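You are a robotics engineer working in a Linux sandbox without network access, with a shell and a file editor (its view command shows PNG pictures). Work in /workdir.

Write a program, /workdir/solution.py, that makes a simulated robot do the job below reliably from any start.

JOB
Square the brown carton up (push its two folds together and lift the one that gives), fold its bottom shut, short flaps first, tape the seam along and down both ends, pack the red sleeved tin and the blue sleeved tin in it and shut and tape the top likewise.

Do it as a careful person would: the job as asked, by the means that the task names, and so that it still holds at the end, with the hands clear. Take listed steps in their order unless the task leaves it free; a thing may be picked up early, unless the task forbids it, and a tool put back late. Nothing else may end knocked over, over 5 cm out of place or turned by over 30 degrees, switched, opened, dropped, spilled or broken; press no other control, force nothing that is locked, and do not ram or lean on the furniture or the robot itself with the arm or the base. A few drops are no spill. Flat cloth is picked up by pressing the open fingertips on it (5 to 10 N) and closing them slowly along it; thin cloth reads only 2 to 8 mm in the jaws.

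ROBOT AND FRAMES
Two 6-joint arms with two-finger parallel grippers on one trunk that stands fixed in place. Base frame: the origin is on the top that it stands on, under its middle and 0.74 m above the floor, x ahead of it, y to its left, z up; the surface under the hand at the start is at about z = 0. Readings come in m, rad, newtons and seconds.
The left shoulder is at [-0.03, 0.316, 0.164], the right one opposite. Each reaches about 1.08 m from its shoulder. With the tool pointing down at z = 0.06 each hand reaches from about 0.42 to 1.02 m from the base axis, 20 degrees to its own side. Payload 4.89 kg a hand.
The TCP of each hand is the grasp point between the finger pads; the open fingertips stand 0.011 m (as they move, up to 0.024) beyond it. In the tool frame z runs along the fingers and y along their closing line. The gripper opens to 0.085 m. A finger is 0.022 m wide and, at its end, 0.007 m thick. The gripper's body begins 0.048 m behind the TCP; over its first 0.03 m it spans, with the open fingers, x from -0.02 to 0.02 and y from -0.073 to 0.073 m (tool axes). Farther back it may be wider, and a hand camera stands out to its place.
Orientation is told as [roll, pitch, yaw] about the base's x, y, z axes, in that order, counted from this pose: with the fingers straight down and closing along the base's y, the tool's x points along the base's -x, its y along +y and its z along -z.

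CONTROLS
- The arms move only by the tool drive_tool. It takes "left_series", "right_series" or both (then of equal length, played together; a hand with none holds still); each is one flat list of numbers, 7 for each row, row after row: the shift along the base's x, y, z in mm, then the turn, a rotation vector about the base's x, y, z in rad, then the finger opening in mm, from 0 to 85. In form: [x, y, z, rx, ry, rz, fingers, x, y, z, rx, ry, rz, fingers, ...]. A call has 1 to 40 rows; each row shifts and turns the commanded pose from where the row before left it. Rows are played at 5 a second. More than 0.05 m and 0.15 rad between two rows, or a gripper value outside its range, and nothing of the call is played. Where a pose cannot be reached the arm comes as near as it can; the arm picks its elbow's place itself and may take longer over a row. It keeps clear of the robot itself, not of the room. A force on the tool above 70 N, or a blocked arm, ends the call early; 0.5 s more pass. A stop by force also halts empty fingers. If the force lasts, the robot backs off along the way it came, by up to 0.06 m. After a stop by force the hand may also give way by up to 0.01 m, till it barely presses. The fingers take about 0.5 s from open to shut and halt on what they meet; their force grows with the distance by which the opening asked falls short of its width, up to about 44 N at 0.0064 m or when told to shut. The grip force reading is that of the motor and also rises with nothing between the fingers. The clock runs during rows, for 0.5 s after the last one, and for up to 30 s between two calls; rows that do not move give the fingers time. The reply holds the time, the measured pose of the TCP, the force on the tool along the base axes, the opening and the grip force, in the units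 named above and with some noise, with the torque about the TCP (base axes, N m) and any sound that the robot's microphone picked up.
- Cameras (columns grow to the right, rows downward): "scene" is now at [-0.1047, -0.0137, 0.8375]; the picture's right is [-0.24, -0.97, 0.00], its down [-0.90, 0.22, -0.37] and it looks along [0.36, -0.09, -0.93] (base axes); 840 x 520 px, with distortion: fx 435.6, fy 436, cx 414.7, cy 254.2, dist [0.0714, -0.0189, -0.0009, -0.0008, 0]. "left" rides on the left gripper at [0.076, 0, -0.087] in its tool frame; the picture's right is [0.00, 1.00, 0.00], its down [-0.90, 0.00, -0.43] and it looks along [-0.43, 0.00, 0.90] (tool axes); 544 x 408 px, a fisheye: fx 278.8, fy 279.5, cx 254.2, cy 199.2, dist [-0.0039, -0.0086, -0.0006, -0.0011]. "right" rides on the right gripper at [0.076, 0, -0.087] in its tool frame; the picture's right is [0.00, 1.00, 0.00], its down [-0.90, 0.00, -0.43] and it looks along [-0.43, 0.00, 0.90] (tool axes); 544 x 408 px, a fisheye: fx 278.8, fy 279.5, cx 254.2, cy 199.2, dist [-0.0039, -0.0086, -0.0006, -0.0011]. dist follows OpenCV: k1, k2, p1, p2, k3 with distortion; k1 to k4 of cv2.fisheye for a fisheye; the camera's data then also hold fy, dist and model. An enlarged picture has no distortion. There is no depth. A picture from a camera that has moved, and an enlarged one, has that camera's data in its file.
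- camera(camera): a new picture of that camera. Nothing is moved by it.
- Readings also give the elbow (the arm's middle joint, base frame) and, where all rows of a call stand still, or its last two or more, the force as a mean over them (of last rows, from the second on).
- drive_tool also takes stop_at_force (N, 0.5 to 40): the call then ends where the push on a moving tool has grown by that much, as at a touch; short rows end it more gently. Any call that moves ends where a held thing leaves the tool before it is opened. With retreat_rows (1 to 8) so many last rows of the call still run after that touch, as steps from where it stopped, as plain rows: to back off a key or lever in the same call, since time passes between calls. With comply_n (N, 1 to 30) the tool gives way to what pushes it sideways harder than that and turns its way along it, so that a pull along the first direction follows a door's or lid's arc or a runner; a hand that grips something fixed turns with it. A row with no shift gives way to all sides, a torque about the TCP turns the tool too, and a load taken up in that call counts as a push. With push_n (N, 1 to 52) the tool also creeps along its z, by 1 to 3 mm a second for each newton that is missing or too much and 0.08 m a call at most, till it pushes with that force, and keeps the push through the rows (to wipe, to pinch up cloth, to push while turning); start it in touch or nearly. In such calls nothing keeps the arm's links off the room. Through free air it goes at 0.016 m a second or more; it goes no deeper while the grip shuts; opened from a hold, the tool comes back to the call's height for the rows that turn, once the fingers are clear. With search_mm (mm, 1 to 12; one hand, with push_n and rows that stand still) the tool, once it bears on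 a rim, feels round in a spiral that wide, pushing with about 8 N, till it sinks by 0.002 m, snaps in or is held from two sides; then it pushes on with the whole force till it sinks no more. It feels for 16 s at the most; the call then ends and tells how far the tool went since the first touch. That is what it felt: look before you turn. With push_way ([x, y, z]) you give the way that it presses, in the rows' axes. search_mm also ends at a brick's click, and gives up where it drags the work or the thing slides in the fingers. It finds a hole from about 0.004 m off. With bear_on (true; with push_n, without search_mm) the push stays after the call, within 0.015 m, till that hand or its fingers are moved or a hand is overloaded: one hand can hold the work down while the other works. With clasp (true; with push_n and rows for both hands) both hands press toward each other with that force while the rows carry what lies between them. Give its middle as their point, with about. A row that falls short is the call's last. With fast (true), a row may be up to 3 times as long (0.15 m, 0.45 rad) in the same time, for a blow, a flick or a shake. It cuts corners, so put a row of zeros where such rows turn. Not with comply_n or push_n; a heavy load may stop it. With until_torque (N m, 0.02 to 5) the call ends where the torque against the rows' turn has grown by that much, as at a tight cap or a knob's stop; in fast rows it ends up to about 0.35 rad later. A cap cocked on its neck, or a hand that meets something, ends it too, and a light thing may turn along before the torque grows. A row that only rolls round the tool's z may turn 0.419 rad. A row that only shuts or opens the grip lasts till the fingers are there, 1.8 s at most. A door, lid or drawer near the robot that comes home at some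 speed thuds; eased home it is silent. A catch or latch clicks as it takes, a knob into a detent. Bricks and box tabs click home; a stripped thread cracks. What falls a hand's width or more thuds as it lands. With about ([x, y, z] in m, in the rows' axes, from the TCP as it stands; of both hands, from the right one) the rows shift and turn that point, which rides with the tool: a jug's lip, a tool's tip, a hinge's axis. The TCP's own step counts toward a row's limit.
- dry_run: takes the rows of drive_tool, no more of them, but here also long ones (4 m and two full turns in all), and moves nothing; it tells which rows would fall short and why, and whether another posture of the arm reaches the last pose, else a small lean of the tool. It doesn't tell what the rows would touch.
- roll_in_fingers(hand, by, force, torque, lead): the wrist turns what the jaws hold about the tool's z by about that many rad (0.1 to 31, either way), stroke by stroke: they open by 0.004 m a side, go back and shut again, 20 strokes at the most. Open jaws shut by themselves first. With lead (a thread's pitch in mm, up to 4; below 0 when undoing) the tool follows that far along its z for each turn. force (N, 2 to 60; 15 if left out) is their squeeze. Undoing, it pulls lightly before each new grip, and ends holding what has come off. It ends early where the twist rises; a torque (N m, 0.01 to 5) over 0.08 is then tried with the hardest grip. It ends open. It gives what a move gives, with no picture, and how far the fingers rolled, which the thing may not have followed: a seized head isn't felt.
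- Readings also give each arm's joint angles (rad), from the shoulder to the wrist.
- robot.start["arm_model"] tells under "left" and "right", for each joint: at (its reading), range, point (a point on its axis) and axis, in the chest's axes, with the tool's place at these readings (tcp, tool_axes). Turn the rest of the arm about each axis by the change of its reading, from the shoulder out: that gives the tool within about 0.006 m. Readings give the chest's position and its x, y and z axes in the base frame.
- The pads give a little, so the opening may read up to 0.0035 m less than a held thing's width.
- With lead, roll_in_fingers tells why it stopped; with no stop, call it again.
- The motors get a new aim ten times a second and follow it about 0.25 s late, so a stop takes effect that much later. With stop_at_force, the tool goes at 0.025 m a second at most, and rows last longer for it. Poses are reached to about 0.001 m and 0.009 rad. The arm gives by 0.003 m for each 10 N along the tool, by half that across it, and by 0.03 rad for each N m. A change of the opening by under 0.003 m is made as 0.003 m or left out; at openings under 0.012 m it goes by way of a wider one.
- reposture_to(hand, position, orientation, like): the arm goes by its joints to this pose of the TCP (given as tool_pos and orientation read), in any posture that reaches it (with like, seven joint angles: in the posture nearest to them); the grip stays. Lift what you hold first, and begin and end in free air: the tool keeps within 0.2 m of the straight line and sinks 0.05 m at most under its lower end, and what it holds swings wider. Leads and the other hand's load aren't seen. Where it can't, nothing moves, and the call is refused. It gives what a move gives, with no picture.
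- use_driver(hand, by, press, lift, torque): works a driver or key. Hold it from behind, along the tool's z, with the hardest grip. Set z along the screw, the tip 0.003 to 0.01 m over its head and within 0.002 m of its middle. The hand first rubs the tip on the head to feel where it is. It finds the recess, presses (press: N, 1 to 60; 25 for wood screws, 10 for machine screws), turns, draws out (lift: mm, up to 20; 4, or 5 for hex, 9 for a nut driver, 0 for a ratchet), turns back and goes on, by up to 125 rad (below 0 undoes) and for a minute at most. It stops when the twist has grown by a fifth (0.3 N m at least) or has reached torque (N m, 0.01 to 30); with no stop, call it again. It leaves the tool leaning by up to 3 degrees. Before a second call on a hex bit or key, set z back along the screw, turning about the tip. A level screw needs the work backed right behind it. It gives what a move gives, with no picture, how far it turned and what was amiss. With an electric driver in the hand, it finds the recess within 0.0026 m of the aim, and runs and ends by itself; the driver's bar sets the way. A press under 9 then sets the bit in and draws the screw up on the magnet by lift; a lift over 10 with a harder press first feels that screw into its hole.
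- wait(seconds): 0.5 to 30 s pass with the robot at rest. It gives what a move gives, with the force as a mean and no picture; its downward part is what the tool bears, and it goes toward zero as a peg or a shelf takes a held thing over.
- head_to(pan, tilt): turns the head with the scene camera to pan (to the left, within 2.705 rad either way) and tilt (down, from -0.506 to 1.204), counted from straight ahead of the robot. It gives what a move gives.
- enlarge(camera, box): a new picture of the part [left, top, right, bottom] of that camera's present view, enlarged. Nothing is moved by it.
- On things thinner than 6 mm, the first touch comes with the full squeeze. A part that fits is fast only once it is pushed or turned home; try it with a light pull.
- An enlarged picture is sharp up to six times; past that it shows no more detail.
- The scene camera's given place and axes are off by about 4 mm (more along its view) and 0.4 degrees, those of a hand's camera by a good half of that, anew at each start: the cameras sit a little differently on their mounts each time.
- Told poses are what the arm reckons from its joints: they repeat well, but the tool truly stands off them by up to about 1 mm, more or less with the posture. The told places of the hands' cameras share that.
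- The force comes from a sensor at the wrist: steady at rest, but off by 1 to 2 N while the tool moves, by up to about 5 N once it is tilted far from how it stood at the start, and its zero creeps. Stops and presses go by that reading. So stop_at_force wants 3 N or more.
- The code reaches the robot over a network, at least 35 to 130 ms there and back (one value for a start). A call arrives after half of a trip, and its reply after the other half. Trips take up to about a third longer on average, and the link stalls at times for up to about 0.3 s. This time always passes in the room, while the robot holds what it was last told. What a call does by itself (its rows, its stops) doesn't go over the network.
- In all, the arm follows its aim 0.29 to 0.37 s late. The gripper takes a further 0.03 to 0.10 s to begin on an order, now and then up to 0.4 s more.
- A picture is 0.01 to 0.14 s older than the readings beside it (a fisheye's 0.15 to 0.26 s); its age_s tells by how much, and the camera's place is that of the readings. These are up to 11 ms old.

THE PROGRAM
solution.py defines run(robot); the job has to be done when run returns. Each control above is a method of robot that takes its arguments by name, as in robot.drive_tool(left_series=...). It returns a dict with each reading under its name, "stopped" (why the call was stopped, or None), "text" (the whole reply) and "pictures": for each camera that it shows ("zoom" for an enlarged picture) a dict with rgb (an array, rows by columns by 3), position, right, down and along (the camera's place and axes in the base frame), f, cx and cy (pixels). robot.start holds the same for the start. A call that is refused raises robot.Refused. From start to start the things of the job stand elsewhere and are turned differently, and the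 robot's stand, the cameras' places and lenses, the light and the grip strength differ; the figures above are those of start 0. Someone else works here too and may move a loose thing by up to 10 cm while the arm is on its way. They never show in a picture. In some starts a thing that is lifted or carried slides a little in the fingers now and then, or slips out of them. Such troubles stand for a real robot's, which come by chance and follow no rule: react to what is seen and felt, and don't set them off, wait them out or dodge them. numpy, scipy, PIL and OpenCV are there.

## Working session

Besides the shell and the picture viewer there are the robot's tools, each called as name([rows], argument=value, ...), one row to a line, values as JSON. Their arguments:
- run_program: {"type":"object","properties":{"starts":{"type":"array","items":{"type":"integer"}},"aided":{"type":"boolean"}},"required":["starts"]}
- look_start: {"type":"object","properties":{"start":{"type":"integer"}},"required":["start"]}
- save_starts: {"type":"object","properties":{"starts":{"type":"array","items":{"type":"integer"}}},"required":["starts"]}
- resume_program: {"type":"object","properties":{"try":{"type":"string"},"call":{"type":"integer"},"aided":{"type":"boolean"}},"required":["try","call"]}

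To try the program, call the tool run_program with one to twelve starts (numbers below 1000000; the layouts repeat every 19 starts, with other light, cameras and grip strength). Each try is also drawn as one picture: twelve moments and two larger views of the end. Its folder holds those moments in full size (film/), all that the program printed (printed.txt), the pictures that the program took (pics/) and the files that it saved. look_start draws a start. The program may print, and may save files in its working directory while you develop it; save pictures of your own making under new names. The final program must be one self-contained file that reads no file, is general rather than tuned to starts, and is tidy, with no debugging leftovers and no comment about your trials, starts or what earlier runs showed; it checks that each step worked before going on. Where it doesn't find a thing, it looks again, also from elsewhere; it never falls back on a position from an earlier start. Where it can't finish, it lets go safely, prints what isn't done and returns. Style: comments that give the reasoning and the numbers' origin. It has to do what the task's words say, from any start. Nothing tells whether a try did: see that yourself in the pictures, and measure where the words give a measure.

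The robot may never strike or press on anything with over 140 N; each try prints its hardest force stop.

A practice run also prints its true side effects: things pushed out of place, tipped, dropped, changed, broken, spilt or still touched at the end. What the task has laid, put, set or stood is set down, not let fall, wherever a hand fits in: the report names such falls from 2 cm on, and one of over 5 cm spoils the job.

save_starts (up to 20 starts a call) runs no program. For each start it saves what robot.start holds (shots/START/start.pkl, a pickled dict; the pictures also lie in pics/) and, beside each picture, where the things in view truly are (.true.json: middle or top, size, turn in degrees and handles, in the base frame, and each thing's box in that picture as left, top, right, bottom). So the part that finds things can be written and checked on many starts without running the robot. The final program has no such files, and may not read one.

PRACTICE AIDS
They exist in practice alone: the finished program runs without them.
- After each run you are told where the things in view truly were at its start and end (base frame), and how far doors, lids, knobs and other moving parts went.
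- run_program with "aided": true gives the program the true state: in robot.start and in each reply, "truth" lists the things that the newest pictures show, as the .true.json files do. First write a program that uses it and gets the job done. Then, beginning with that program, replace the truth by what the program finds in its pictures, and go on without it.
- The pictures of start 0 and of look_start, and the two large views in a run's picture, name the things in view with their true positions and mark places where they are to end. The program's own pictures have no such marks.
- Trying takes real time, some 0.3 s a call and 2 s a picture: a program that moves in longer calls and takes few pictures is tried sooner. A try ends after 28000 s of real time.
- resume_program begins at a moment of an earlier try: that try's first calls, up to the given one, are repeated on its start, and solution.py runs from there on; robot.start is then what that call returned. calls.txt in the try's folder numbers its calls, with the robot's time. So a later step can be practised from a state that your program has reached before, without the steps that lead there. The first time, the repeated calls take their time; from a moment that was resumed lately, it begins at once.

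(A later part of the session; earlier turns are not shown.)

```bash
cd /workdir; cat src/b_arm.py
```

```text
# ------------------------------------------------------------------------------------------- arms

SHUT, OPEN = 0.0, 0.085
NO_LOAD = np.zeros((0, 4))
TOOL_DOWN = np.diag([-1.0, 1.0, -1.0])   # the tool's axes where roll, pitch and yaw read zero

# The right arm's lengths and ranges, as in the robot's arm_model; the left one is its mirror image.
SHOULDER = np.array([0.06, -0.42, 0.164])
UPPER_ARM, FOREARM, SIDE_STEP, WRIST, HAND = 0.425, 0.392, 0.134, 0.1, 0.242
JOINT_LOW = np.array([-2.967, -1.658, 0.035, -1.152, 0.25, -3.054])   # 5th: off the wrist's singularity
JOINT_HIGH = np.array([2.967, 1.955, 2.862, 4.765, 2.89, 3.054])
FOLDED_BACK = np.array([0.1, -0.8, 1.9, 1.6, 2.1, 0.0])   # out of the scene camera's view of the table

# An arm as capsules: base, shoulder, upper arm, elbow, forearm, three wrist parts, the gripper's
# links, its fingertips, the camera and the block opposite it. Against the room each is a row of balls.
RADII = np.array([0.06, 0.06, 0.05, 0.055, 0.038, 0.04, 0.04, 0.04, 0.024, 0.012, 0.02, 0.026])
LINKS, FINGERS = 8, 9
BALL_COUNTS = [2, 2, 8, 3, 9, 4, 4, 4, 5, 4, 2, 1]
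BALL_PART = np.repeat(np.arange(len(RADII)), BALL_COUNTS)
BALL_SHARE = np.concatenate([np.linspace(0, 1, count) for count in BALL_COUNTS])[:, None]
# Parts that can meet, with the gap at which the controller starts to hold them apart.
PAIR_A, PAIR_B, PAIR_GAP = map(np.array, zip(
    *[(a, b, 0.038 if a < LINKS else 0.032 if a == LINKS else 0.022) for a in range(5, 12) for b in range(3)],
    *[(a, b, {7: 0.046, LINKS: 0.056}.get(a, 0.03)) for a in range(7, 12) for b in (3, 4)], (4, 0, 0.03), (4, 1, 0.03)))
PADDING = np.where(BALL_PART < LINKS, 0.018, 0.0025)   # against the other arm; the grippers may come nearer
# The head's post, its foot and its bracket, as capsules.
POST_FROM = np.array([[0, 0, 0.1], [0, 0, 0], [0.05, 0, 0.09]])
POST_TO = np.array([[-0.12, 0, 0.8], [0, 0, 0.05], [-0.06, 0, 0.09]])
POST_RADII = np.array([0.03, 0.055, 0.03])
MOUNTS = [(pose(foot * (X + Y)), np.array([half, half, height]))   # where the post and the arms stand on the table
          for foot, half, height in ((0 * Z, 0.05, 0.02), (SHOULDER, 0.085, 0.06), (SHOULDER * [1, -1, 1], 0.085, 0.06))]


def fingertip(rotation, opening, towards):
    """In the tool frame, the point of the fingertips that lies farthest in a direction."""
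    reach = np.interp(opening, [0, 0.03, 0.05, 0.07, 0.085], [0.024, 0.0236, 0.0215, 0.017, 0.011])
    corners = np.array([[x, side * (opening / 2 + y), reach]
                        for x in (-0.011, 0.011) for y in (0, 0.007) for side in (1, -1)])
    along = corners @ rotation.T @ towards
    return corners[along > along.max() - 1e-4].mean(0)


def touching(point, rotation, opening, towards):
    """The tool pose whose fingertips, pushing in a direction, just touch a point."""
    return placed(fingertip(rotation, opening, towards), point, rotation)


def leaning(away, lean, camera):
    """A hand that comes from above, its wrist leant in the direction `away`, its camera on one side."""
    return axes(-Z * cos(lean) - away * sin(lean), camera)


class Arm:
    """One arm: its geometry, its last readings and what it was last told."""

    def __init__(self, side):
        self.side = side
        self.mirror = np.diag([1, -1 if side == "left" else 1, 1, 1.0])
        self.aim = None             # the commanded pose; rows are steps from it
        self.opening = OPEN
        self.load = NO_LOAD         # what the hand holds, as balls in the tool frame

    def read(self, reply):
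        def reading(name):
            return np.array(reply[f"{self.side}_{name}"])

        self.tool = pose(reading("tool_pos"), Rotation.from_euler("xyz", reading("orientation")).as_matrix() @ TOOL_DOWN)
        self.joints = np.delete(reading("joint angles"), 2)   # the third of the seven is a dummy
        self.force, self.torque, self.width = reading("wrist_force"), reading("wrist_torque"), reading("grip_width")

    def solve(self, tools):
        """Joint angles for tool poses (elbow up, wrist unflipped), and which of the poses are in reach."""
        tools = self.mirror @ tools @ self.mirror
        x, z = tools[..., :3, 0], tools[..., :3, 2]
        wrist = tools[..., :3, 3] - HAND * z - SHOULDER
        radius = norm(wrist[..., :2])
        pan = wrapped(np.arctan2(wrist[..., 1], wrist[..., 0]) - np.arcsin(np.minimum(SIDE_STEP / radius, 1)), 2 * np.pi)
        ahead = np.stack([np.cos(pan), np.sin(pan), 0 * pan], -1)
        bend = np.arccos(np.clip(dot(z, np.cross(Z, ahead)), -1, 1))
        pitch = np.arctan2(-dot(z, ahead), -z[..., 2])
        link = ahead * np.cos(pitch)[..., None] - Z * np.sin(pitch)[..., None]
        out, up = dot(wrist - WRIST * link, ahead), (wrist - WRIST * link)[..., 2]
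        cosine = (out ** 2 + up ** 2 - UPPER_ARM ** 2 - FOREARM ** 2) / (2 * UPPER_ARM * FOREARM)
        elbow = np.arccos(np.clip(cosine, -1, 1))
        lift = np.arctan2(out, up) - np.arctan2(FOREARM * np.sin(elbow), UPPER_ARM + FOREARM * np.cos(elbow))
        middle = (JOINT_LOW[3] + JOINT_HIGH[3]) / 2
        nod = middle + wrapped(lift + elbow - pitch - middle, 2 * np.pi)
        roll = np.arctan2(dot(np.cross(x, link), z), -dot(link, x))
        return np.stack([pan, lift, elbow, nod, bend, roll], -1), (radius > SIDE_STEP) & (np.abs(cosine) < 1)

    def shape(self, joints, opening=OPEN):
        """The tool poses at these joint angles, and both ends of each capsule."""
        pan, lift, elbow, nod, bend, roll = (joints[..., k, None] for k in range(6))
        ahead = X * np.cos(pan) + Y * np.sin(pan)
        aside = np.cross(Z, ahead)
        upper = Z * np.cos(lift) + ahead * np.sin(lift)
        fore = Z * np.cos(lift + elbow) + ahead * np.sin(lift + elbow)
        pitch = lift + elbow - nod
        link = ahead * np.cos(pitch) - Z * np.sin(pitch)
        z = aside * np.cos(bend) - (Z * np.cos(pitch) + ahead * np.sin(pitch)) * np.sin(bend)
        x = -link * np.cos(roll) - np.cross(z, link) * np.sin(roll)
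        base = SHOULDER + 0 * ahead
        knee = base + 0.007 * aside + UPPER_ARM * upper
        first = knee + FOREARM * fore
        second = first + (SIDE_STEP - 0.007) * aside
        third = second + WRIST * link
        tools = np.zeros(joints.shape[:-1] + (4, 4))
        tools[..., :3, :], tools[..., 3, 3] = np.stack([x, np.cross(z, x), z, third + HAND * z], -1), 1
        tip = opening / 2 + 0.003
        capsules = [(base - 0.1 * Z, base + 0.02 * Z), (base + 0.038 * aside, base + 0.158 * aside),
                    (base + 0.138 * aside, base + 0.138 * aside + 0.4 * upper),
                    (knee + 0.02 * aside, knee + 0.14 * aside), (knee + 0.01 * fore, knee + 0.39 * fore),
                    (first - 0.02 * aside, first + 0.12 * aside), (second - 0.01 * link, second + 0.11 * link),
                    (third - 0.02 * z, third + 0.11 * z)]
        capsules += [(apply(tools, a), apply(tools, b)) for a, b in (
            ([0, -0.05, -0.05], [0, 0.05, -0.05]), ([0, -tip, 0.002], [0, tip, 0.002]),
            ([0.05, 0, -0.112], [0.083, 0, -0.1]), ([-0.04, 0, -0.103], [-0.04, 0, -0.103]))]
        starts, ends = (np.stack(points, -2) @ self.mirror[:3, :3] for points in zip(*capsules))
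        return self.mirror @ tools @ self.mirror, starts, ends

    def body(self, joints, opening, load):
        """The arm with its load as balls, and its room from its own parts, the post and its joints' ends."""
        tools, a, b = self.shape(joints, opening)
        own = segment_distance(a[..., PAIR_A, :], b[..., PAIR_A, :], a[..., PAIR_B, :], b[..., PAIR_B, :])
        own = (own - RADII[PAIR_A] - RADII[PAIR_B] - PAIR_GAP).min(-1)
        centres = np.concatenate([a[..., BALL_PART, :] * (1 - BALL_SHARE) + b[..., BALL_PART, :] * BALL_SHARE,
                                  apply(tools, load[:, :3])], -2)
        radii = np.concatenate([RADII[BALL_PART], load[:, 3]]) + 0 * centres[..., 0]
        post = segment_distance(centres[..., None, :], centres[..., None, :], POST_FROM, POST_TO) - POST_RADII
        held = centres[..., len(BALL_PART):, None, :]   # the controller does not keep this off the arm's first links
        links = segment_distance(held, held, a[..., None, :3, :], b[..., None, :3, :]) - RADII[:3] - load[:, 3:] - 0.01
        limits = np.minimum(joints - JOINT_LOW, JOINT_HIGH - joints).min(-1) * 0.2   # 0.05 rad counts as 1 cm
        stretch = (1 - np.cos(joints[..., 2])) * UPPER_ARM * FOREARM / (UPPER_ARM + FOREARM)   # the reach that is left
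        # The arm's own shape is known better than the room's, so a third of the room will do there.
        room = np.min([3 * own, limits, stretch, (post.min(-1) - radii).min(-1), links.min((-1, -2), initial=1)], 0)
        return np.concatenate([centres, radii[..., None]], -1), room

    def balls(self):
        return self.body(self.joints, self.width, self.load)[0]


def room_between(balls, others):
    """For each set of one arm's balls, its room from the other arm's. Balls beyond the arm's own are its load."""
    return ball_distance(*(part + np.pad(PADDING, (0, part.shape[-2] - len(PADDING)), "edge")[:, None] * [0, 0, 0, 1] for part in (balls, others)))


class Move:
    """One way to do something with one hand: the tool's poses, and whatever names that way."""

    def __init__(self, poses, way=None):
        self.poses, self.way = list(poses), way
        self.arm = self.opening = self.balls = self.room = None   # known once it has been rated
        self.moved = NO_LOAD   # the balls of a thing that it moves along


MAP_LOW, MAP_STEP, MAP_SHAPE = np.array([-0.2, -1.2]), 0.005, (190, 380)   # the table map's corner, cell, x by y
CLUTTER_HEIGHT = 0.035   # of trays and the like on the bench; moves keep more room over them where they can
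LOOSE_HEIGHT = 0.06      # the tins and the gun are no taller
ENOUGH, PLENTY = 0.012, 0.02   # room with which to stop searching, and beyond which a move gets no better
AT_ONCE = 200   # moves that are rated together


def map_value(table_map, points):
    cell = np.clip(np.rint((points[..., :2] - MAP_LOW) / MAP_STEP).astype(int), 0, np.array(MAP_SHAPE) - 1)
    return table_map[cell[..., 0], cell[..., 1]]


def map_of(balls):
    """Each map cell's distance from where these balls come low enough to meet a thing on the table; below 0 there."""
    taken = np.zeros(MAP_SHAPE, np.uint8)
    for x, y, z, radius in balls[balls[:, 2] - balls[:, 3] < LOOSE_HEIGHT]:
        across = max(0.012, np.sqrt(radius ** 2 - max(z - LOOSE_HEIGHT, 0) ** 2))
        cv2.circle(taken, np.rint(([x, y] - MAP_LOW) / MAP_STEP).astype(int)[::-1].tolist(), round(across / MAP_STEP), 1, -1)
    taken = cv2.morphologyEx(taken, cv2.MORPH_CLOSE, np.ones((7, 7)))   # the balls sample the moves with gaps
    return (distance_transform_edt(taken == 0) - distance_transform_edt(taken)) * MAP_STEP


class Cell:
    """Both arms in their room: chooses among moves, finds ways and drives."""

    def __init__(self, robot):
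        self.robot = robot
        self.left, self.right = self.arms = Arm("left"), Arm("right")
        self.blocks = {"mounts": MOUNTS}      # by name, lists of (pose, half sizes) to keep clear of
        self.clutter = np.zeros(MAP_SHAPE)    # each map cell's distance from anything but bare table
        self.heard = ""
        self.note(robot.start)
        for arm in self.arms:
            arm.aim = arm.tool

    def note(self, reply):
        for arm in self.arms:
            arm.read(reply)
        self.heard += str(reply.get("heard") or "")

    def other(self, arm):
        return self.right if arm is self.left else self.left

    def room_at(self, balls, skip=()):
        """Each ball's room from the clutter and from all blocks but those named."""
        centres = balls[..., :3]
        room = np.hypot(map_value(self.clutter, centres), np.maximum(centres[..., 2] - CLUTTER_HEIGHT, 0))
        for name, blocks in self.blocks.items():
            for block in () if name in skip else blocks:
                room = np.minimum(room, block_distance(centres, *block))
        return room - balls[..., 3]

    def arm_room(self, arm, joints, opening, load, work=None):
        """An arm's balls and least room at these joint angles; its gripper and load may touch `work`."""
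        balls, own = arm.body(joints, opening, load)
        part = np.concatenate([BALL_PART, np.full(len(load), FINGERS)])
        room = self.room_at(balls, [work])
        room = np.where(part == FINGERS, room + 0.01, np.minimum(room, balls[..., 2] - balls[..., 3] + 0.01))
        for block in self.blocks.get(work, ()):   # the work's place is known well, so less room will do
            near = block_distance(balls[..., :3], *block) - balls[..., 3] + 0.01
            room = np.where((part == LINKS) | (part == FINGERS), room, np.minimum(room, near))
        return balls, np.minimum(own, room[..., part > 0].min(-1))   # the base cannot give way

    def rate(self, arm, moves, opening, load=NO_LOAD, work=None, beside=None):
        """Note each move's least room and the arm's balls along it, and return the rooms.

        `beside` are the other arm's balls meanwhile; without them it counts as folded back.
        """
        if not 0 < len(moves) <= AT_ONCE:
            return in_parts(lambda part: self.rate(arm, part, opening, load, work, beside), moves, AT_ONCE)
        joints, reached = arm.solve(np.array([move.poses for move in moves]))
        balls, room = self.arm_room(arm, joints, opening, load, work)
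        smooth = np.abs(np.diff(joints, axis=1)).max((1, 2), initial=0) < 2.5   # no joint has to go round
        room = np.where(reached.all(1) & smooth, room.min(1), -1)
        beside = self.other(arm).body(FOLDED_BACK, OPEN, NO_LOAD)[0] if beside is None else beside
        if len(beside) and (room > 0).any():
            room[room > 0] = np.minimum(room[room > 0], room_between(balls[room > 0], beside))
        for move, move.balls, move.room in zip(moves, balls, room):
            move.arm, move.opening = arm, opening
        return room

    @staticmethod
    def merit(room):
        """Room counts up to PLENTY; earlier moves in a list are liked a little better."""
        return np.where(room > 0, np.minimum(room, PLENTY) - np.linspace(0, 0.006, len(room)), -np.inf)

    def choose(self, arm, moves, opening, load=NO_LOAD, work=None, beside=None):
        """The roomiest of the moves."""
        room = self.rate(arm, moves, opening, load, work, beside)
        if not (room > 0).any():
            raise Trouble(f"the {arm.side} arm has no room to work on the {work}")
        return moves[self.merit(room).argmax()]

    def choose_arm(self, arms, moves, opening, work):
        """The roomiest of the moves, made by whichever of these arms has more room for it."""
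        arm = max(arms, key=lambda arm: self.merit(self.rate(arm, moves, opening, work=work)).max(initial=-1))
        return self.choose(arm, moves, opening, work=work)

    def choose_pair(self, left_moves, left_opening, right_moves, right_opening, work):
        """The roomiest pair of moves for both hands at once."""
        left_merit = self.merit(self.rate(self.left, left_moves, left_opening, work=work, beside=NO_LOAD))
        right_room = self.rate(self.right, right_moves, right_opening, work=work, beside=NO_LOAD)
        rights = [move for move in right_moves if move.room > 0]
        best, pair = -np.inf, None
        for k in np.argsort(-left_merit)[:12] if rights else ():
            room = np.minimum(right_room[right_room > 0], left_moves[k].room)
            room = np.minimum(room, room_between(np.array([move.balls for move in rights]), left_moves[k].balls))
            merit = self.merit(room) - 0.006 * k / len(left_moves)
            if merit.max() > best:
                best, pair, least = merit.max(), (left_moves[k], rights[merit.argmax()]), room[merit.argmax()]
        if pair is None:
            raise Trouble(f"the arms have no room to work on the {work} together")
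        pair[0].room = pair[1].room = least
        return pair

    def drive(self, paths, step=0.045, swing=0.14, guard=None, settle=False):
        """Take hands through lists of poses in step, at most `step` m and `swing` rad a row.

        With `guard` (N) an unexpected touch ends the move. `settle` ends it with still rows, so
        that the force is read as a mean.
        """
        rows = {arm: [arm.aim] for arm in paths}
        for k in range(max(map(len, paths.values()))):
            goals = {arm: path[min(k, len(path) - 1)] for arm, path in paths.items()}
            count = int(max((apart(rows[arm][-1], goal) / np.array([step, swing])).max()
                            for arm, goal in goals.items()) - 1e-6) + 1
            for arm, goal in goals.items():
                rows[arm] += [blend(rows[arm][-1], goal, (n + 1) / count) for n in range(count)]
        series = {}
        for arm, poses in rows.items():
            poses += poses[-1:] * 3 * settle
            series[arm] = np.array([[*(b[:3, 3] - a[:3, 3]) * 1000, *twist(a, b), arm.opening * 1000]
                                    for a, b in zip(poses, poses[1:])])
        for first in range(0, max(map(len, series.values())), 40):
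            call = {f"{arm.side}_series": part[first:first + 40].ravel().tolist() for arm, part in series.items()}
            reply = self.robot.drive_tool(**call, **({"stop_at_force": guard} if guard else {}))
            self.note(reply)
            for arm, poses in rows.items():
                arm.aim = poses[min(first + 40, len(poses) - 1)]
                short, cut_off = apart(arm.aim, arm.tool)[0], f"{arm.side} hand out of reach" in reply["text"]
                if reply["stopped"] or cut_off:
                    arm.aim = arm.tool   # after either, the controller goes on from where the tool is
                if short > (0.004 if cut_off else 0.02) and not reply["stopped"]:
                    raise Trouble(f"the {arm.side} arm fell short")
            if any(f"{arm.side} hand): the held thing left" in str(reply["stopped"]) and not len(arm.load) for arm in paths):
                # Card that both fingers only pushed on can count as held; that is no reason to stop.
                row = first + int(re.search(r"row (\d+)", reply["stopped"])[1])
                return self.drive({arm: poses[row:] for arm, poses in rows.items()}, step, swing, guard, settle)
            if reply["stopped"]:
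                raise Trouble(f"a move was stopped ({reply['stopped']})")

    def grip(self, arm, opening):
        arm.opening = opening
        self.drive({arm: [arm.aim]}, settle=True)

    def wait(self, seconds):
        self.note(self.robot.wait(seconds=seconds))

    def press(self, arm, direction, force, give, unloaded):
        """Creep until the tool pushes with `force` N; it yields by `give` m per N; `unloaded` reads as none."""
        for _ in range(8):
            missing = force - (unloaded - arm.force) @ direction
            if abs(missing) < 0.3 + 0.11 * force:
                return
            self.drive({arm: [pose(direction * np.clip(missing * give, -0.006, 0.006)) @ arm.aim]}, 0.003, settle=True)
        raise Trouble(f"the {arm.side} hand found nothing to press on")

    def lower(self, arm, goal, guard, early=0.015):
        """Go down to a pose, or to a touch up to `early` short of it: what a hand holds may have slid."""
        try:
            self.drive({arm: [goal]}, 0.005, guard=guard)
        except Trouble:
            if apart(arm.tool, goal)[0] > early:
                raise

    def withdraw(self):
        """Take the hands off whatever they are at: steep or loaded ones straight up, others back along themselves."""
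        paths = {}
        for arm in self.arms:
            way = Z if len(arm.load) or arm.tool[2, 2] < -cos(20) else -arm.tool[:3, 2]
            moves = [Move([pose(way * distance) @ arm.aim]) for distance in (0, 0.04, 0.08, 0.14, 0.2)]
            paths[arm] = moves[np.minimum(self.rate(arm, moves, arm.width, arm.load, beside=NO_LOAD), PLENTY).argmax()].poses
        with suppress(Trouble):   # what counts is that the way on is found from wherever they get to
            self.drive(paths, 0.015)

    def way_to(self, arm, goal, opening):
        """Tool poses that take an arm through free air to the joint angles `goal`."""
        other = self.other(arm).balls()

        def clearance(joints):
            balls, own = arm.body(joints, max(opening, arm.width), arm.load)
            room = np.stack([self.room_at(balls), balls[..., 2] - balls[..., 3]])[..., BALL_COUNTS[0]:]   # from things, and from the table
            room[..., np.argmax(BALL_PART == FINGERS) - BALL_COUNTS[0]:] -= 0.008   # the fingertips outreach their balls, and a load may slide
            # A wrist over its own base would leave the first joint's angle open for the controller.
            reach = (UPPER_ARM * np.sin(joints[:, 1]) + FOREARM * np.sin(joints[:, 1] + joints[:, 2])
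                     + WRIST * np.cos(joints[:, 1] + joints[:, 2] - joints[:, 3]))
            return np.column_stack([room[0], own, room_between(balls, other), reach - 0.05, room[1]])

        if clearance(goal[None])[0, :-len(arm.load) or None].min() < -0.025:   # the table holds up a load that would hang lower
            raise Trouble(f"the {arm.side} arm's goal is not free")
        corners = find_path(clearance, arm.joints, goal, np.full(6, 0.7), 0.018)
        poses = [arm.tool]
        for a, b in zip(corners, corners[1:]):
            joints = np.linspace(a, b, int(np.abs(b - a).max() / 0.01) + 2)
            fine, paces = arm.shape(joints)[0], np.clip(clearance(joints).min(1) / 0.025, 0.4, 1)   # slower where it is tight
            for this, following, pace in zip(fine, fine[1:], paces):
                if (apart(poses[-1], following) > pace * np.array([0.044, 0.135])).any():
                    poses.append(this)
            poses += [fine[-1]] * 2   # a still row keeps the arm from cutting the corner
        return poses[1:]

    def travel(self, arm, goal, opening=None, staying=None):
        """Go through free air to a tool pose. The other arm makes way first, unless it is staying."""
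        if staying is None:
            self.fold_back(self.other(arm))
        arm.opening = arm.opening if opening is None else opening
        poses = self.way_to(arm, arm.solve(goal)[0], arm.opening)
        # Counting the rows from where the tool is, rather than from its aim, cancels the arm's sag.
        arm.aim = arm.tool
        self.drive({arm: poses[:-1] + [goal]})
        arm.aim = arm.tool

    def begin(self, *moves, staying=None):
        """Bring the hands to the first poses of their moves."""
        for move in moves:
            self.travel(move.arm, move.poses[0], move.opening, staying)
            staying = move.arm

    def play(self, moves, first, last, *pace, **options):
        """Drive the poses from `first` up to `last` of one move, or of two together."""
        self.drive({move.arm: move.poses[first:last] for move in moves}, *pace, **options)

    def fold_back(self, *arms):
        """Take arms out of the way and out of the scene camera's view."""
        for arm in sorted(arms, key=lambda arm: -arm.tool[2, 3]):
            if np.abs(arm.joints - FOLDED_BACK)[:5].max() > 0.1:
                poses = self.way_to(arm, FOLDED_BACK, arm.opening)
                arm.aim = arm.tool
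                self.drive({arm: poses})
```

```bash
cd /workdir; cat src/c_things.py; cat dev/kmock.py; cat /tmp/kall_079.txt
```

```text
# ----------------------------------------------------------------------------------------- things

# The carton: 0.2 x 0.15 x 0.1 m inside, of 4 mm card, its flaps hinged at the card's inner face.
CARD, FLAP = 0.004, 0.075
INNER = np.array([0.1, 0.075, 0.05])   # half sizes
OUTER = INNER + CARD
# Lying flat, its frame is at the middle of the wide wall that lies on the table, x towards the fold
# that gives and y towards its top. The other fold stays on the table.
FIXED_FOLD, GIVING_FOLD, FLAT_HALF_WIDTH = -0.1, 0.25, INNER[2] + FLAP
FLAT_MIDDLE = (FIXED_FOLD + GIVING_FOLD) / 2
UPPER_WALL = np.array([INNER[0] - 0.005, FLAT_HALF_WIDTH + 0.01, 2 * CARD])   # half sizes, short of the hands; a mere touch bends its flaps

# A tin's frame is on the table under its middle, x along it.
TIN = np.array([0.0585, 0.0285, 0.021])   # half sizes
TINS = "red tin", "blue tin"

# The tape gun lies on its side. Its frame is on the table under the middle of its outline, x to the
# nose, y to the roll's side.
ROLLER, ROLLER_RADIUS = np.array([0.141, -0.05, 0.029]), 0.0125
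HANDLE_LINE, HANDLE_WIDTH = -0.018, 0.022
GUN_BALLS = np.array(
    [[0.141, -0.05, z, 0.0135] for z in (0.012, 0.029, 0.046)] + [[0.115, -0.035, z, 0.02] for z in (0.018, 0.04)]
    + [[0.085, -0.025, 0.029, 0.034], [-0.015, -0.025, 0.025, 0.033]]
    + [[0.033 + 0.028 * cos(a), 0.0095 + 0.028 * sin(a), 0.029, 0.033] for a in range(0, 360, 60)]
    + [[x, HANDLE_LINE, 0.029, 0.018] for x in np.arange(-0.14, -0.03, 0.025)])
TIN_BALLS = np.array([[x, y, TIN[2], 0.024] for x in (-0.04, 0, 0.04) for y in (-0.01, 0.01)])
BALLS = {"gun": GUN_BALLS, **{name: TIN_BALLS for name in TINS}}
WIDTHS = {"gun": (0.015, 0.029), **{name: (0.035, 0.064) for name in TINS}}   # in the jaws; a fallen tin may lie on its side

# Blocks of the loose things: middle and half sizes.
BLOCKS = {"gun": [([0.033, 0.0095, 0.029], [0.05, 0.05, 0.029]), ([0.11, -0.035, 0.029], [0.045, 0.028, 0.029]),
                  ([-0.085, HANDLE_LINE, 0.027], [0.068, 0.012, 0.02])],
          "carton": [([FLAT_MIDDLE, 0, 0.006], [0.175, FLAT_HALF_WIDTH, 0.006])],
          **{name: [(TIN[2] * Z, TIN)] for name in TINS}}


def blocks_of(name, place):
    return [(place @ pose(middle), np.array(half)) for middle, half in BLOCKS[name]]


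def load_of(name, grip):
    """A held thing as balls in the tool frame; `grip` is the tool's pose in the thing's frame."""
    return laid_out(inverse(grip), BALLS[name])[0]


def drooping(load):
    """The gun's balls in the tool frame, at all angles to which it may pivot between the pads when it is carried flat."""
    nose = np.sign(load[0, 0])
    return laid_out([pose(0 * Z, turn(Y, -nose * angle)) for angle in (0, 22, 45, 68)], load).reshape(-1, 4)


def footprint(x_from, x_to, half_width, step=0.025):
    """A rectangle on the table as a grid of points (balls without size)."""
    return np.array([[x, y, 0.005, 0] for x in sweep(x_from, x_to, step) for y in sweep(-half_width, half_width, step)])


CARTON_POINTS = footprint(FIXED_FOLD, GIVING_FOLD, FLAT_HALF_WIDTH)


FLAP_SIDES = X, -X, Y, -Y   # the short flaps, then the long ones


class Box:
    """The opened carton. Its frame is at the middle of its walls, x along the seams, z to its top."""

    def __init__(self, frame, shut=(), folded=(0, 0, 0, 0), angle=90):
        self.shut = shut       # the ends that are taped: -1 the bottom, 1 the top
        self.folded = folded   # how far each upper flap is folded in
        self.angle = angle     # between its walls
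        self.low, self.high = (end * (OUTER + Z * (0 if end in shut else FLAP - CARD)) for end in (-1, 1))
        self.frame = raised(frame, -self.lowest(frame))
        self.upper_end = round(frame[2, 2])   # 0 while it lies on a wall
        self.flat_ends = shut + (self.upper_end,) * (min(folded[2:]) > 80)   # only tape keeps long flaps that far down

    def but(self, **changes):
        return Box(**{"frame": self.frame, "shut": self.shut, "folded": self.folded, "angle": self.angle, **changes})

    def lowest(self, frame):
        return apply(frame, list(product(*zip(self.low, self.high))))[:, 2].min()

    def points(self):
        """A grid through the box with its flaps, as balls without size in its own frame."""
        return np.array([[*point, 0] for point in product(*[sweep(low, high, 0.04) for low, high in zip(self.low, self.high)])])

    def ground(self):
        """The frame on the table under it with x along the seam, pointing away from the robot or to its left."""
        x, y, yaw = table_place(self.frame)
        return on_table(x, y, 45 + wrapped(yaw - 45, 180))

    def top(self):
        """Height of the upper long flaps' outside once they are shut."""
        return self.frame[2, 3] + OUTER[2]

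    def long_flap(self, side):
        """For the upper long flap on one side of the ground frame: its crease's pose, y outward, and its angle."""
        crease = self.ground() @ on_table(0, 0, 90 - 90 * side) @ pose([0, INNER[1], self.top() - CARD])
        return crease, self.folded[2 if crease[:3, 1] @ self.frame[:3, 1] > 0 else 3]

    def solid(self):
        return [(self.frame @ pose((self.low + self.high) / 2), (self.high - self.low) / 2)]

    def walls(self):
        """Blocks for the box standing open at the top, with all its upper flaps up."""
        height = (self.top() - CARD + FLAP) / 2
        return [(self.ground() @ pose(side * axis * (OUTER - CARD / 2) + Z * height),
                 OUTER * (X + Y - axis) + axis * CARD / 2 + Z * height) for axis in (X, Y) for side in (1, -1)]

    def body(self, *extras):
        """Blocks for the standing box up to its shut upper flaps, and more given in its ground frame."""
        parts = [(Z * self.top() / 2, OUTER * (X + Y) + Z * self.top() / 2), *extras]
        return [(self.ground() @ pose(middle), np.array(half)) for middle, half in parts]

    def roofed(self):
        """Blocks for the standing box with its upper long flaps sprung back half way."""
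        slope = pose(0 * Z, turn(X, 52)) @ pose([0, CARD / 2, FLAP / 2])
        return self.body() + [(self.long_flap(side)[0] @ slope, np.array([INNER[0], CARD, FLAP / 2])) for side in (1, -1)]

    def blocks(self):
        return self.roofed() if min(self.folded[2:]) > 40 else self.solid()

    def plates(self):
        """The walls, flaps and taped ends, each as a corner and the two sides from there; and the edges that show."""
        half = INNER + CARD / 2
        slant = 2 * half[1] * (X * cos(self.angle) - Y * sin(self.angle))   # the wall at +y stays where it is
        behind, ahead = half * (Y - X), half * (Y + X)
        feet = (ahead + slant, ahead), (behind, behind + slant), (ahead, behind), (behind + slant, ahead + slant)
        plates = [(a - half * Z, b - a, 2 * half * Z) for a, b in feet]
        edges = [(a - half * Z, a + half * Z) for a, _ in feet]
        for end in (1, -1):
            if end in self.flat_ends:
                plates.append((behind + end * half * Z, ahead - behind, slant))
                edges += [(a + end * half * Z, b + end * half * Z) for a, b in feet]
                continue
            for (a, b), side, angle in zip(feet, FLAP_SIDES, self.folded if end == self.upper_end else (0, 0, 0, 0)):
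                hinge = end * Z * (INNER[2] - CARD * abs(side[0]))   # the short flaps' creases lie lower
                a, b, flap = a + hinge, b + hinge, FLAP * (end * Z * cos(angle) - side * sin(angle))
                plates.append((a, b - a, flap))
                edges += [(a + flap, b + flap), (a, a + flap), (b, b + flap)] + [(a, b)] * int(angle > 25)
        return np.array(plates), edges


# kinematic mock of the whole job on true layouts: kmock.py K [K..]
import sys,time,pickle,io,contextlib,traceback
sys.path.insert(0,'/workdir/dev')
import lay, xlib
src=''.join(open('/workdir/src/'+f).read() for f in('a_geo.py','b_arm.py','c_things.py','e_job.py'))
S=type(sys)('S'); exec(compile(src,'SRC','exec'),S.__dict__); import numpy as np
open('/tmp/SRC.py','w').write(src)
def true_map(k):
    dy,dx,th,B=lay.layout(k)
    P=np.stack(list(np.meshgrid(*[S.MAP_LOW[i]+S.MAP_STEP*np.arange(S.MAP_SHAPE[i]) for i in(0,1)],indexing='ij'))+[np.zeros(S.MAP_SHAPE)+0.003],-1)
    d=np.min([xlib.sdf(P,*b) for n,b in B.items()]+[P[...,1]-(dy-0.8),P[...,0]+0.12-dx],0)
    return np.maximum(d,0),{n:[B[n]] for n in('leaf','leaf2','wall')},th
class Rob:
    class Refused(Exception): pass
    def __init__(s,k):
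        s.d=pickle.load(open(f'/workdir/shots/{k}/start.pkl','rb')); s.t=0; s.n=0; s.low=[]
        s.q={h:xlib.qof(s.d,h) for h in('left','right')}; s.M={h:xlib.fk(h,s.q[h]) for h in s.q}; s.w={h:0.085 for h in s.q}; s.start=s.reply(); s.held={}
    def reply(s):
        r=dict(s.d,text='',stopped=None,heard='rip snap')
        for h in s.q: r[h+'_tool_pos']=list(s.M[h][:3,3]); r[h+'_orientation']=xlib.rpy(s.M[h]); r[h+'_joint angles']=xlib.q7(s.q[h]); r[h+'_grip_width']=s.w[h]
        return r
    def drive_tool(s,left_series=None,right_series=None,**kw):
        ser={h:np.reshape(v,(-1,7)) for h,v in(('left',left_series),('right',right_series)) if v is not None}; s.n+=1; s.t+=0.6; worst=(9,)
        for i in range(len(list(ser.values())[0])):
            s.t+=max(0.2,max(np.linalg.norm(v[i,:3]) for v in ser.values())/25*('stop_at_force' in kw))
            for h,v in ser.items():
                assert np.linalg.norm(v[i,:3])<=50 and np.linalg.norm(v[i,3:6])<=0.15 and 0<=v[i,6]<=85,v[i]
                s.M[h]=xlib.T(s.M[h][:3,3]+v[i,:3]/1000,xlib.Rot.from_rotvec(v[i,3:6]).as_matrix()@s.M[h][:3,:3]); s.w[h]=max(v[i,6]/1000,s.held.get(h,0))
                if v[i,6]>0: s.held.pop(h,0)
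                q=xlib.ik(h,s.M[h]); c=xlib.clear(h,q,s.q['left' if h=='right' else 'right'],s.w[h])
                if np.abs(q-s.q[h]).max()>0.7: c=(-0.4,'jump%d'%np.abs(q-s.q[h]).argmax())
                s.q[h]=q; worst=min(worst,c+(h,))
        if worst[0]<0: s.low.append((s.step,[f.name for f in traceback.extract_stack() if f.filename=='SRC'][-3:-1],worst))
        return s.reply()
    def wait(s,seconds): s.t+=seconds; return s.reply()
def go(k,seed=None):
    """seed: also move one thing by 10 cm at a random approach"""
    rob=Rob(k); places,bench,clutter=pickle.load(open('/workdir/dev/surv/%d.pkl'%k,'rb')); tall={'bench':bench}
    rng=np.random.default_rng(seed); when=[-1 if seed is None or seed>=1000 else rng.integers(0,24) if seed>=100 else seed]; notes=[]
    def disturb(name):
        when[0]-=1
        if when[0]!=-1: return
        c=job.cell
        for _ in range(500):
            a=rng.random()*6.283; step=np.array([[0.095*np.cos(a),0.095*np.sin(a),rng.uniform(-20,20)]])
            f0=job.box.frame if name=='box' else job.places[name]; mid=S.pose(S.X*S.FLAT_MIDDLE*(name=='carton')); f=S.shifted(f0@mid,step)[0]@np.linalg.inv(mid)
            pts=job.box.points() if name=='box' else S.CARTON_POINTS if name=='carton' else S.BALLS[name]
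            if job.plan.floor_room([f],pts,[name]).min()>0.012:
                notes.append('MOVED %s in "%s" to %s'%(name,rob.step,np.round(f[:2,3],2).tolist()))
                if name=='box': job.set_box(job.box.but(frame=f))
                else: job.set_place(name,f)
                return f
    class Eyes:
        def __init__(s,cell): s.cell=cell
        def survey(s):
            c=s.cell; c.blocks.update(tall); c.clutter=clutter
            c.drive({a:[S.raised(a.aim,0.42-a.aim[2,3])] for a in c.arms}); c.fold_back(*c.arms)
            return places
        def loose_thing(s,name,places,arm):
            job.set_place(name,places[name]); f=disturb(name)
            if f is None: rob.held[arm.side]=0.022 if name=='gun' else 0.057
            return places[name] if f is None else f
        def grip_on_gun(s,a,g): return g
    rooms={}
    if not hasattr(S.Cell,'begin0'): S.Cell.begin0=S.Cell.begin; S.Cell.grip0=S.Cell.grip; S.Cell.drive0=S.Cell.drive
    def begin(c,*m,**k): rooms[rob.step]=min(rooms.get(rob.step,1),*[x.room for x in m]); S.Cell.begin0(c,*m,**k)
    def grip(c,arm,op):
        fr=traceback.extract_stack()[-2].name
        if op==0 and fr=='pick': rob.held[arm.side]=0.022 if arm.opening<0.06 else 0.057
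        if op==0 and fr=='pinch': rob.held[arm.side]=0.0036
        S.Cell.grip0(c,arm,op)
    def drive(c,paths,*a,**k):
        S.Cell.drive0(c,paths,*a,**k); fr=[f for f in traceback.extract_stack() if f.filename=='SRC']
        f=next((f for f in fr if f.name in('clasp','square')),None)
        if f:   # forces as if in touch
            n=drive.count[f.lineno]=drive.count.get(f.lineno,0); line=src.split('\n')[f.lineno-1]
            if 'pair, 2, 3' in line or 'squeeze, -' in line: c.right.force=c.right.force+8*S.unit((c.right.tool-c.left.tool)[:3,3])
    drive.count={}
    S.Cell.begin=begin; S.Cell.grip=grip; S.Cell.drive=drive; S.Eyes=Eyes; S.Cell.press=lambda *a: None
    def check(j):
        if traceback.extract_stack()[-2].name!='let_go' and disturb('box' if j.box else 'carton') is not None: raise S.Trouble('moved')
    def look(j):
        j.packed|=set(j.missing())
        if seed is not None:   # things end a little off
            if j.box and j.shapes and np.abs(j.box.frame-j.shapes[0].frame).max()>1e-6 or j.box and 'carton' in j.places:
                j.box=j.box.but(frame=S.shifted(j.box.frame,rng.normal(0,[0.004,0.004,1.8])[None])[0])
            elif not j.box and np.abs(j.places['carton']-j.squaring_site).max()<1e-9: j.set_place('carton',S.shifted(j.places['carton'],rng.normal(0,[0.005,0.004,2.5])[None])[0])
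        if j.box:
            j.forget('carton'); b=j.box
            if j.shapes and j.shapes[0].folded[2]>max(40,b.folded[2]+5): b=j.shapes[0]
            j.set_box(b)
            if b.folded[2]>80:
                try: j.cell.begin(j.plan.peeking(b))
                except S.Trouble: notes.append('nopeek')
                j.set_box(S.Box(b.frame,b.shut+(b.upper_end,)))
        j.cell.fold_back(*j.cell.arms)
    S.Job.check_in_place=check; S.Job.notice_move=lambda j: None; S.Job.look_around=look
    if not hasattr(S.Planner,'sliding0'): S.Planner.sliding0=S.Planner.sliding
    def sliding(p,*a):
        r=S.Planner.sliding0(p,*a)
        if not r or len(r)>8: notes.append('gunway%d'%len(r or []))
        return r
    S.Planner.sliding=sliding; S.print=lambda m: notes.append(m[30:-1]) if 'moved' not in m and 'not where' not in m else None
    if not hasattr(S.Job,'lift0'): S.Job.lift0=S.Job.lift
    drops=[seed is not None and seed>=1000 and 1+seed%2]
    def lift(j,arm,name,grip):
        p0=j.places[name]; S.Job.lift0(j,arm,name,grip)
        if traceback.extract_stack()[-2].name!='tape': return
        drops[0]-=1
        if drops[0]: return
        for _ in range(2000):
            f=S.shifted(p0,np.array([[rng.uniform(-0.1,0.28),rng.uniform(-0.15,0.3),rng.uniform(-120,120)]]))[0]
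            if j.plan.floor_room([f],S.BALLS['gun']).min()>-0.002: break
        notes.append('DROP %s'%np.round(S.table_place(f),2).tolist()); j.open(arm,0.016); j.set_place('gun',f); raise S.Trouble('moved')
    S.Job.lift=lift
    job=S.Job(rob); job.flaps_clear={1:False,-1:False}; t0=time.time(); out=''; acts=[]; a0=job.attempt
    job.attempt=lambda a: (acts.append(getattr(a,'__name__','pack')),a0(a))
    try:
        for what,step in [('survey',job.survey),('plan',job.choose_sites)]+[(s[0],S.partial(job.accomplish,s[1:])) for s in job.steps()]:
            rob.step=what
            cache='/tmp/plan%d.pkl'%k; keys='taping_site turning_site sense squaring_site rolling_site reserved'.split()
            if what=='plan' and seed is not None: job.__dict__.update(pickle.load(open(cache,'rb'))); job.rolling_site=S.Box(job.rolling_site); continue
            step()
            if what=='plan':
                pickle.dump({**{x:getattr(job,x) for x in keys},'rolling_site':job.rolling_site.frame},open(cache,'wb')); P=lambda f: np.round(S.table_place(f),2).tolist()
                out+=' W%s S%s T%s%+d %.0fs'%(P(job.taping_site),P(job.squaring_site)+P(job.rolling_site.frame)[1:2],P(job.turning_site),job.sense,time.time()-t0)
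        res='OK'
    except Exception as e:
        res='FAIL %s: %r %s'%(what,e,[(f.name,f.lineno) for f in traceback.extract_tb(e.__traceback__) if f.filename=='SRC'][-3:])
    go.job=job
    print(k,'' if seed is None else seed,res,'sim %.0f cpu %.0f'%(rob.t,time.time()-t0),'n%d'%len(acts),{a:acts.count(a) for a in acts if acts.count(a)>2} or '',out.replace(', ',','),list(dict.fromkeys(notes)) or '',{k[-12:]:round(v*1000) for k,v in rooms.items() if v<0.006} or '',rob.low[:1] or '',flush=True)
if __name__=='__main__':
    for k in sys.argv[1:]: go(*map(int,k.split(':')))
```

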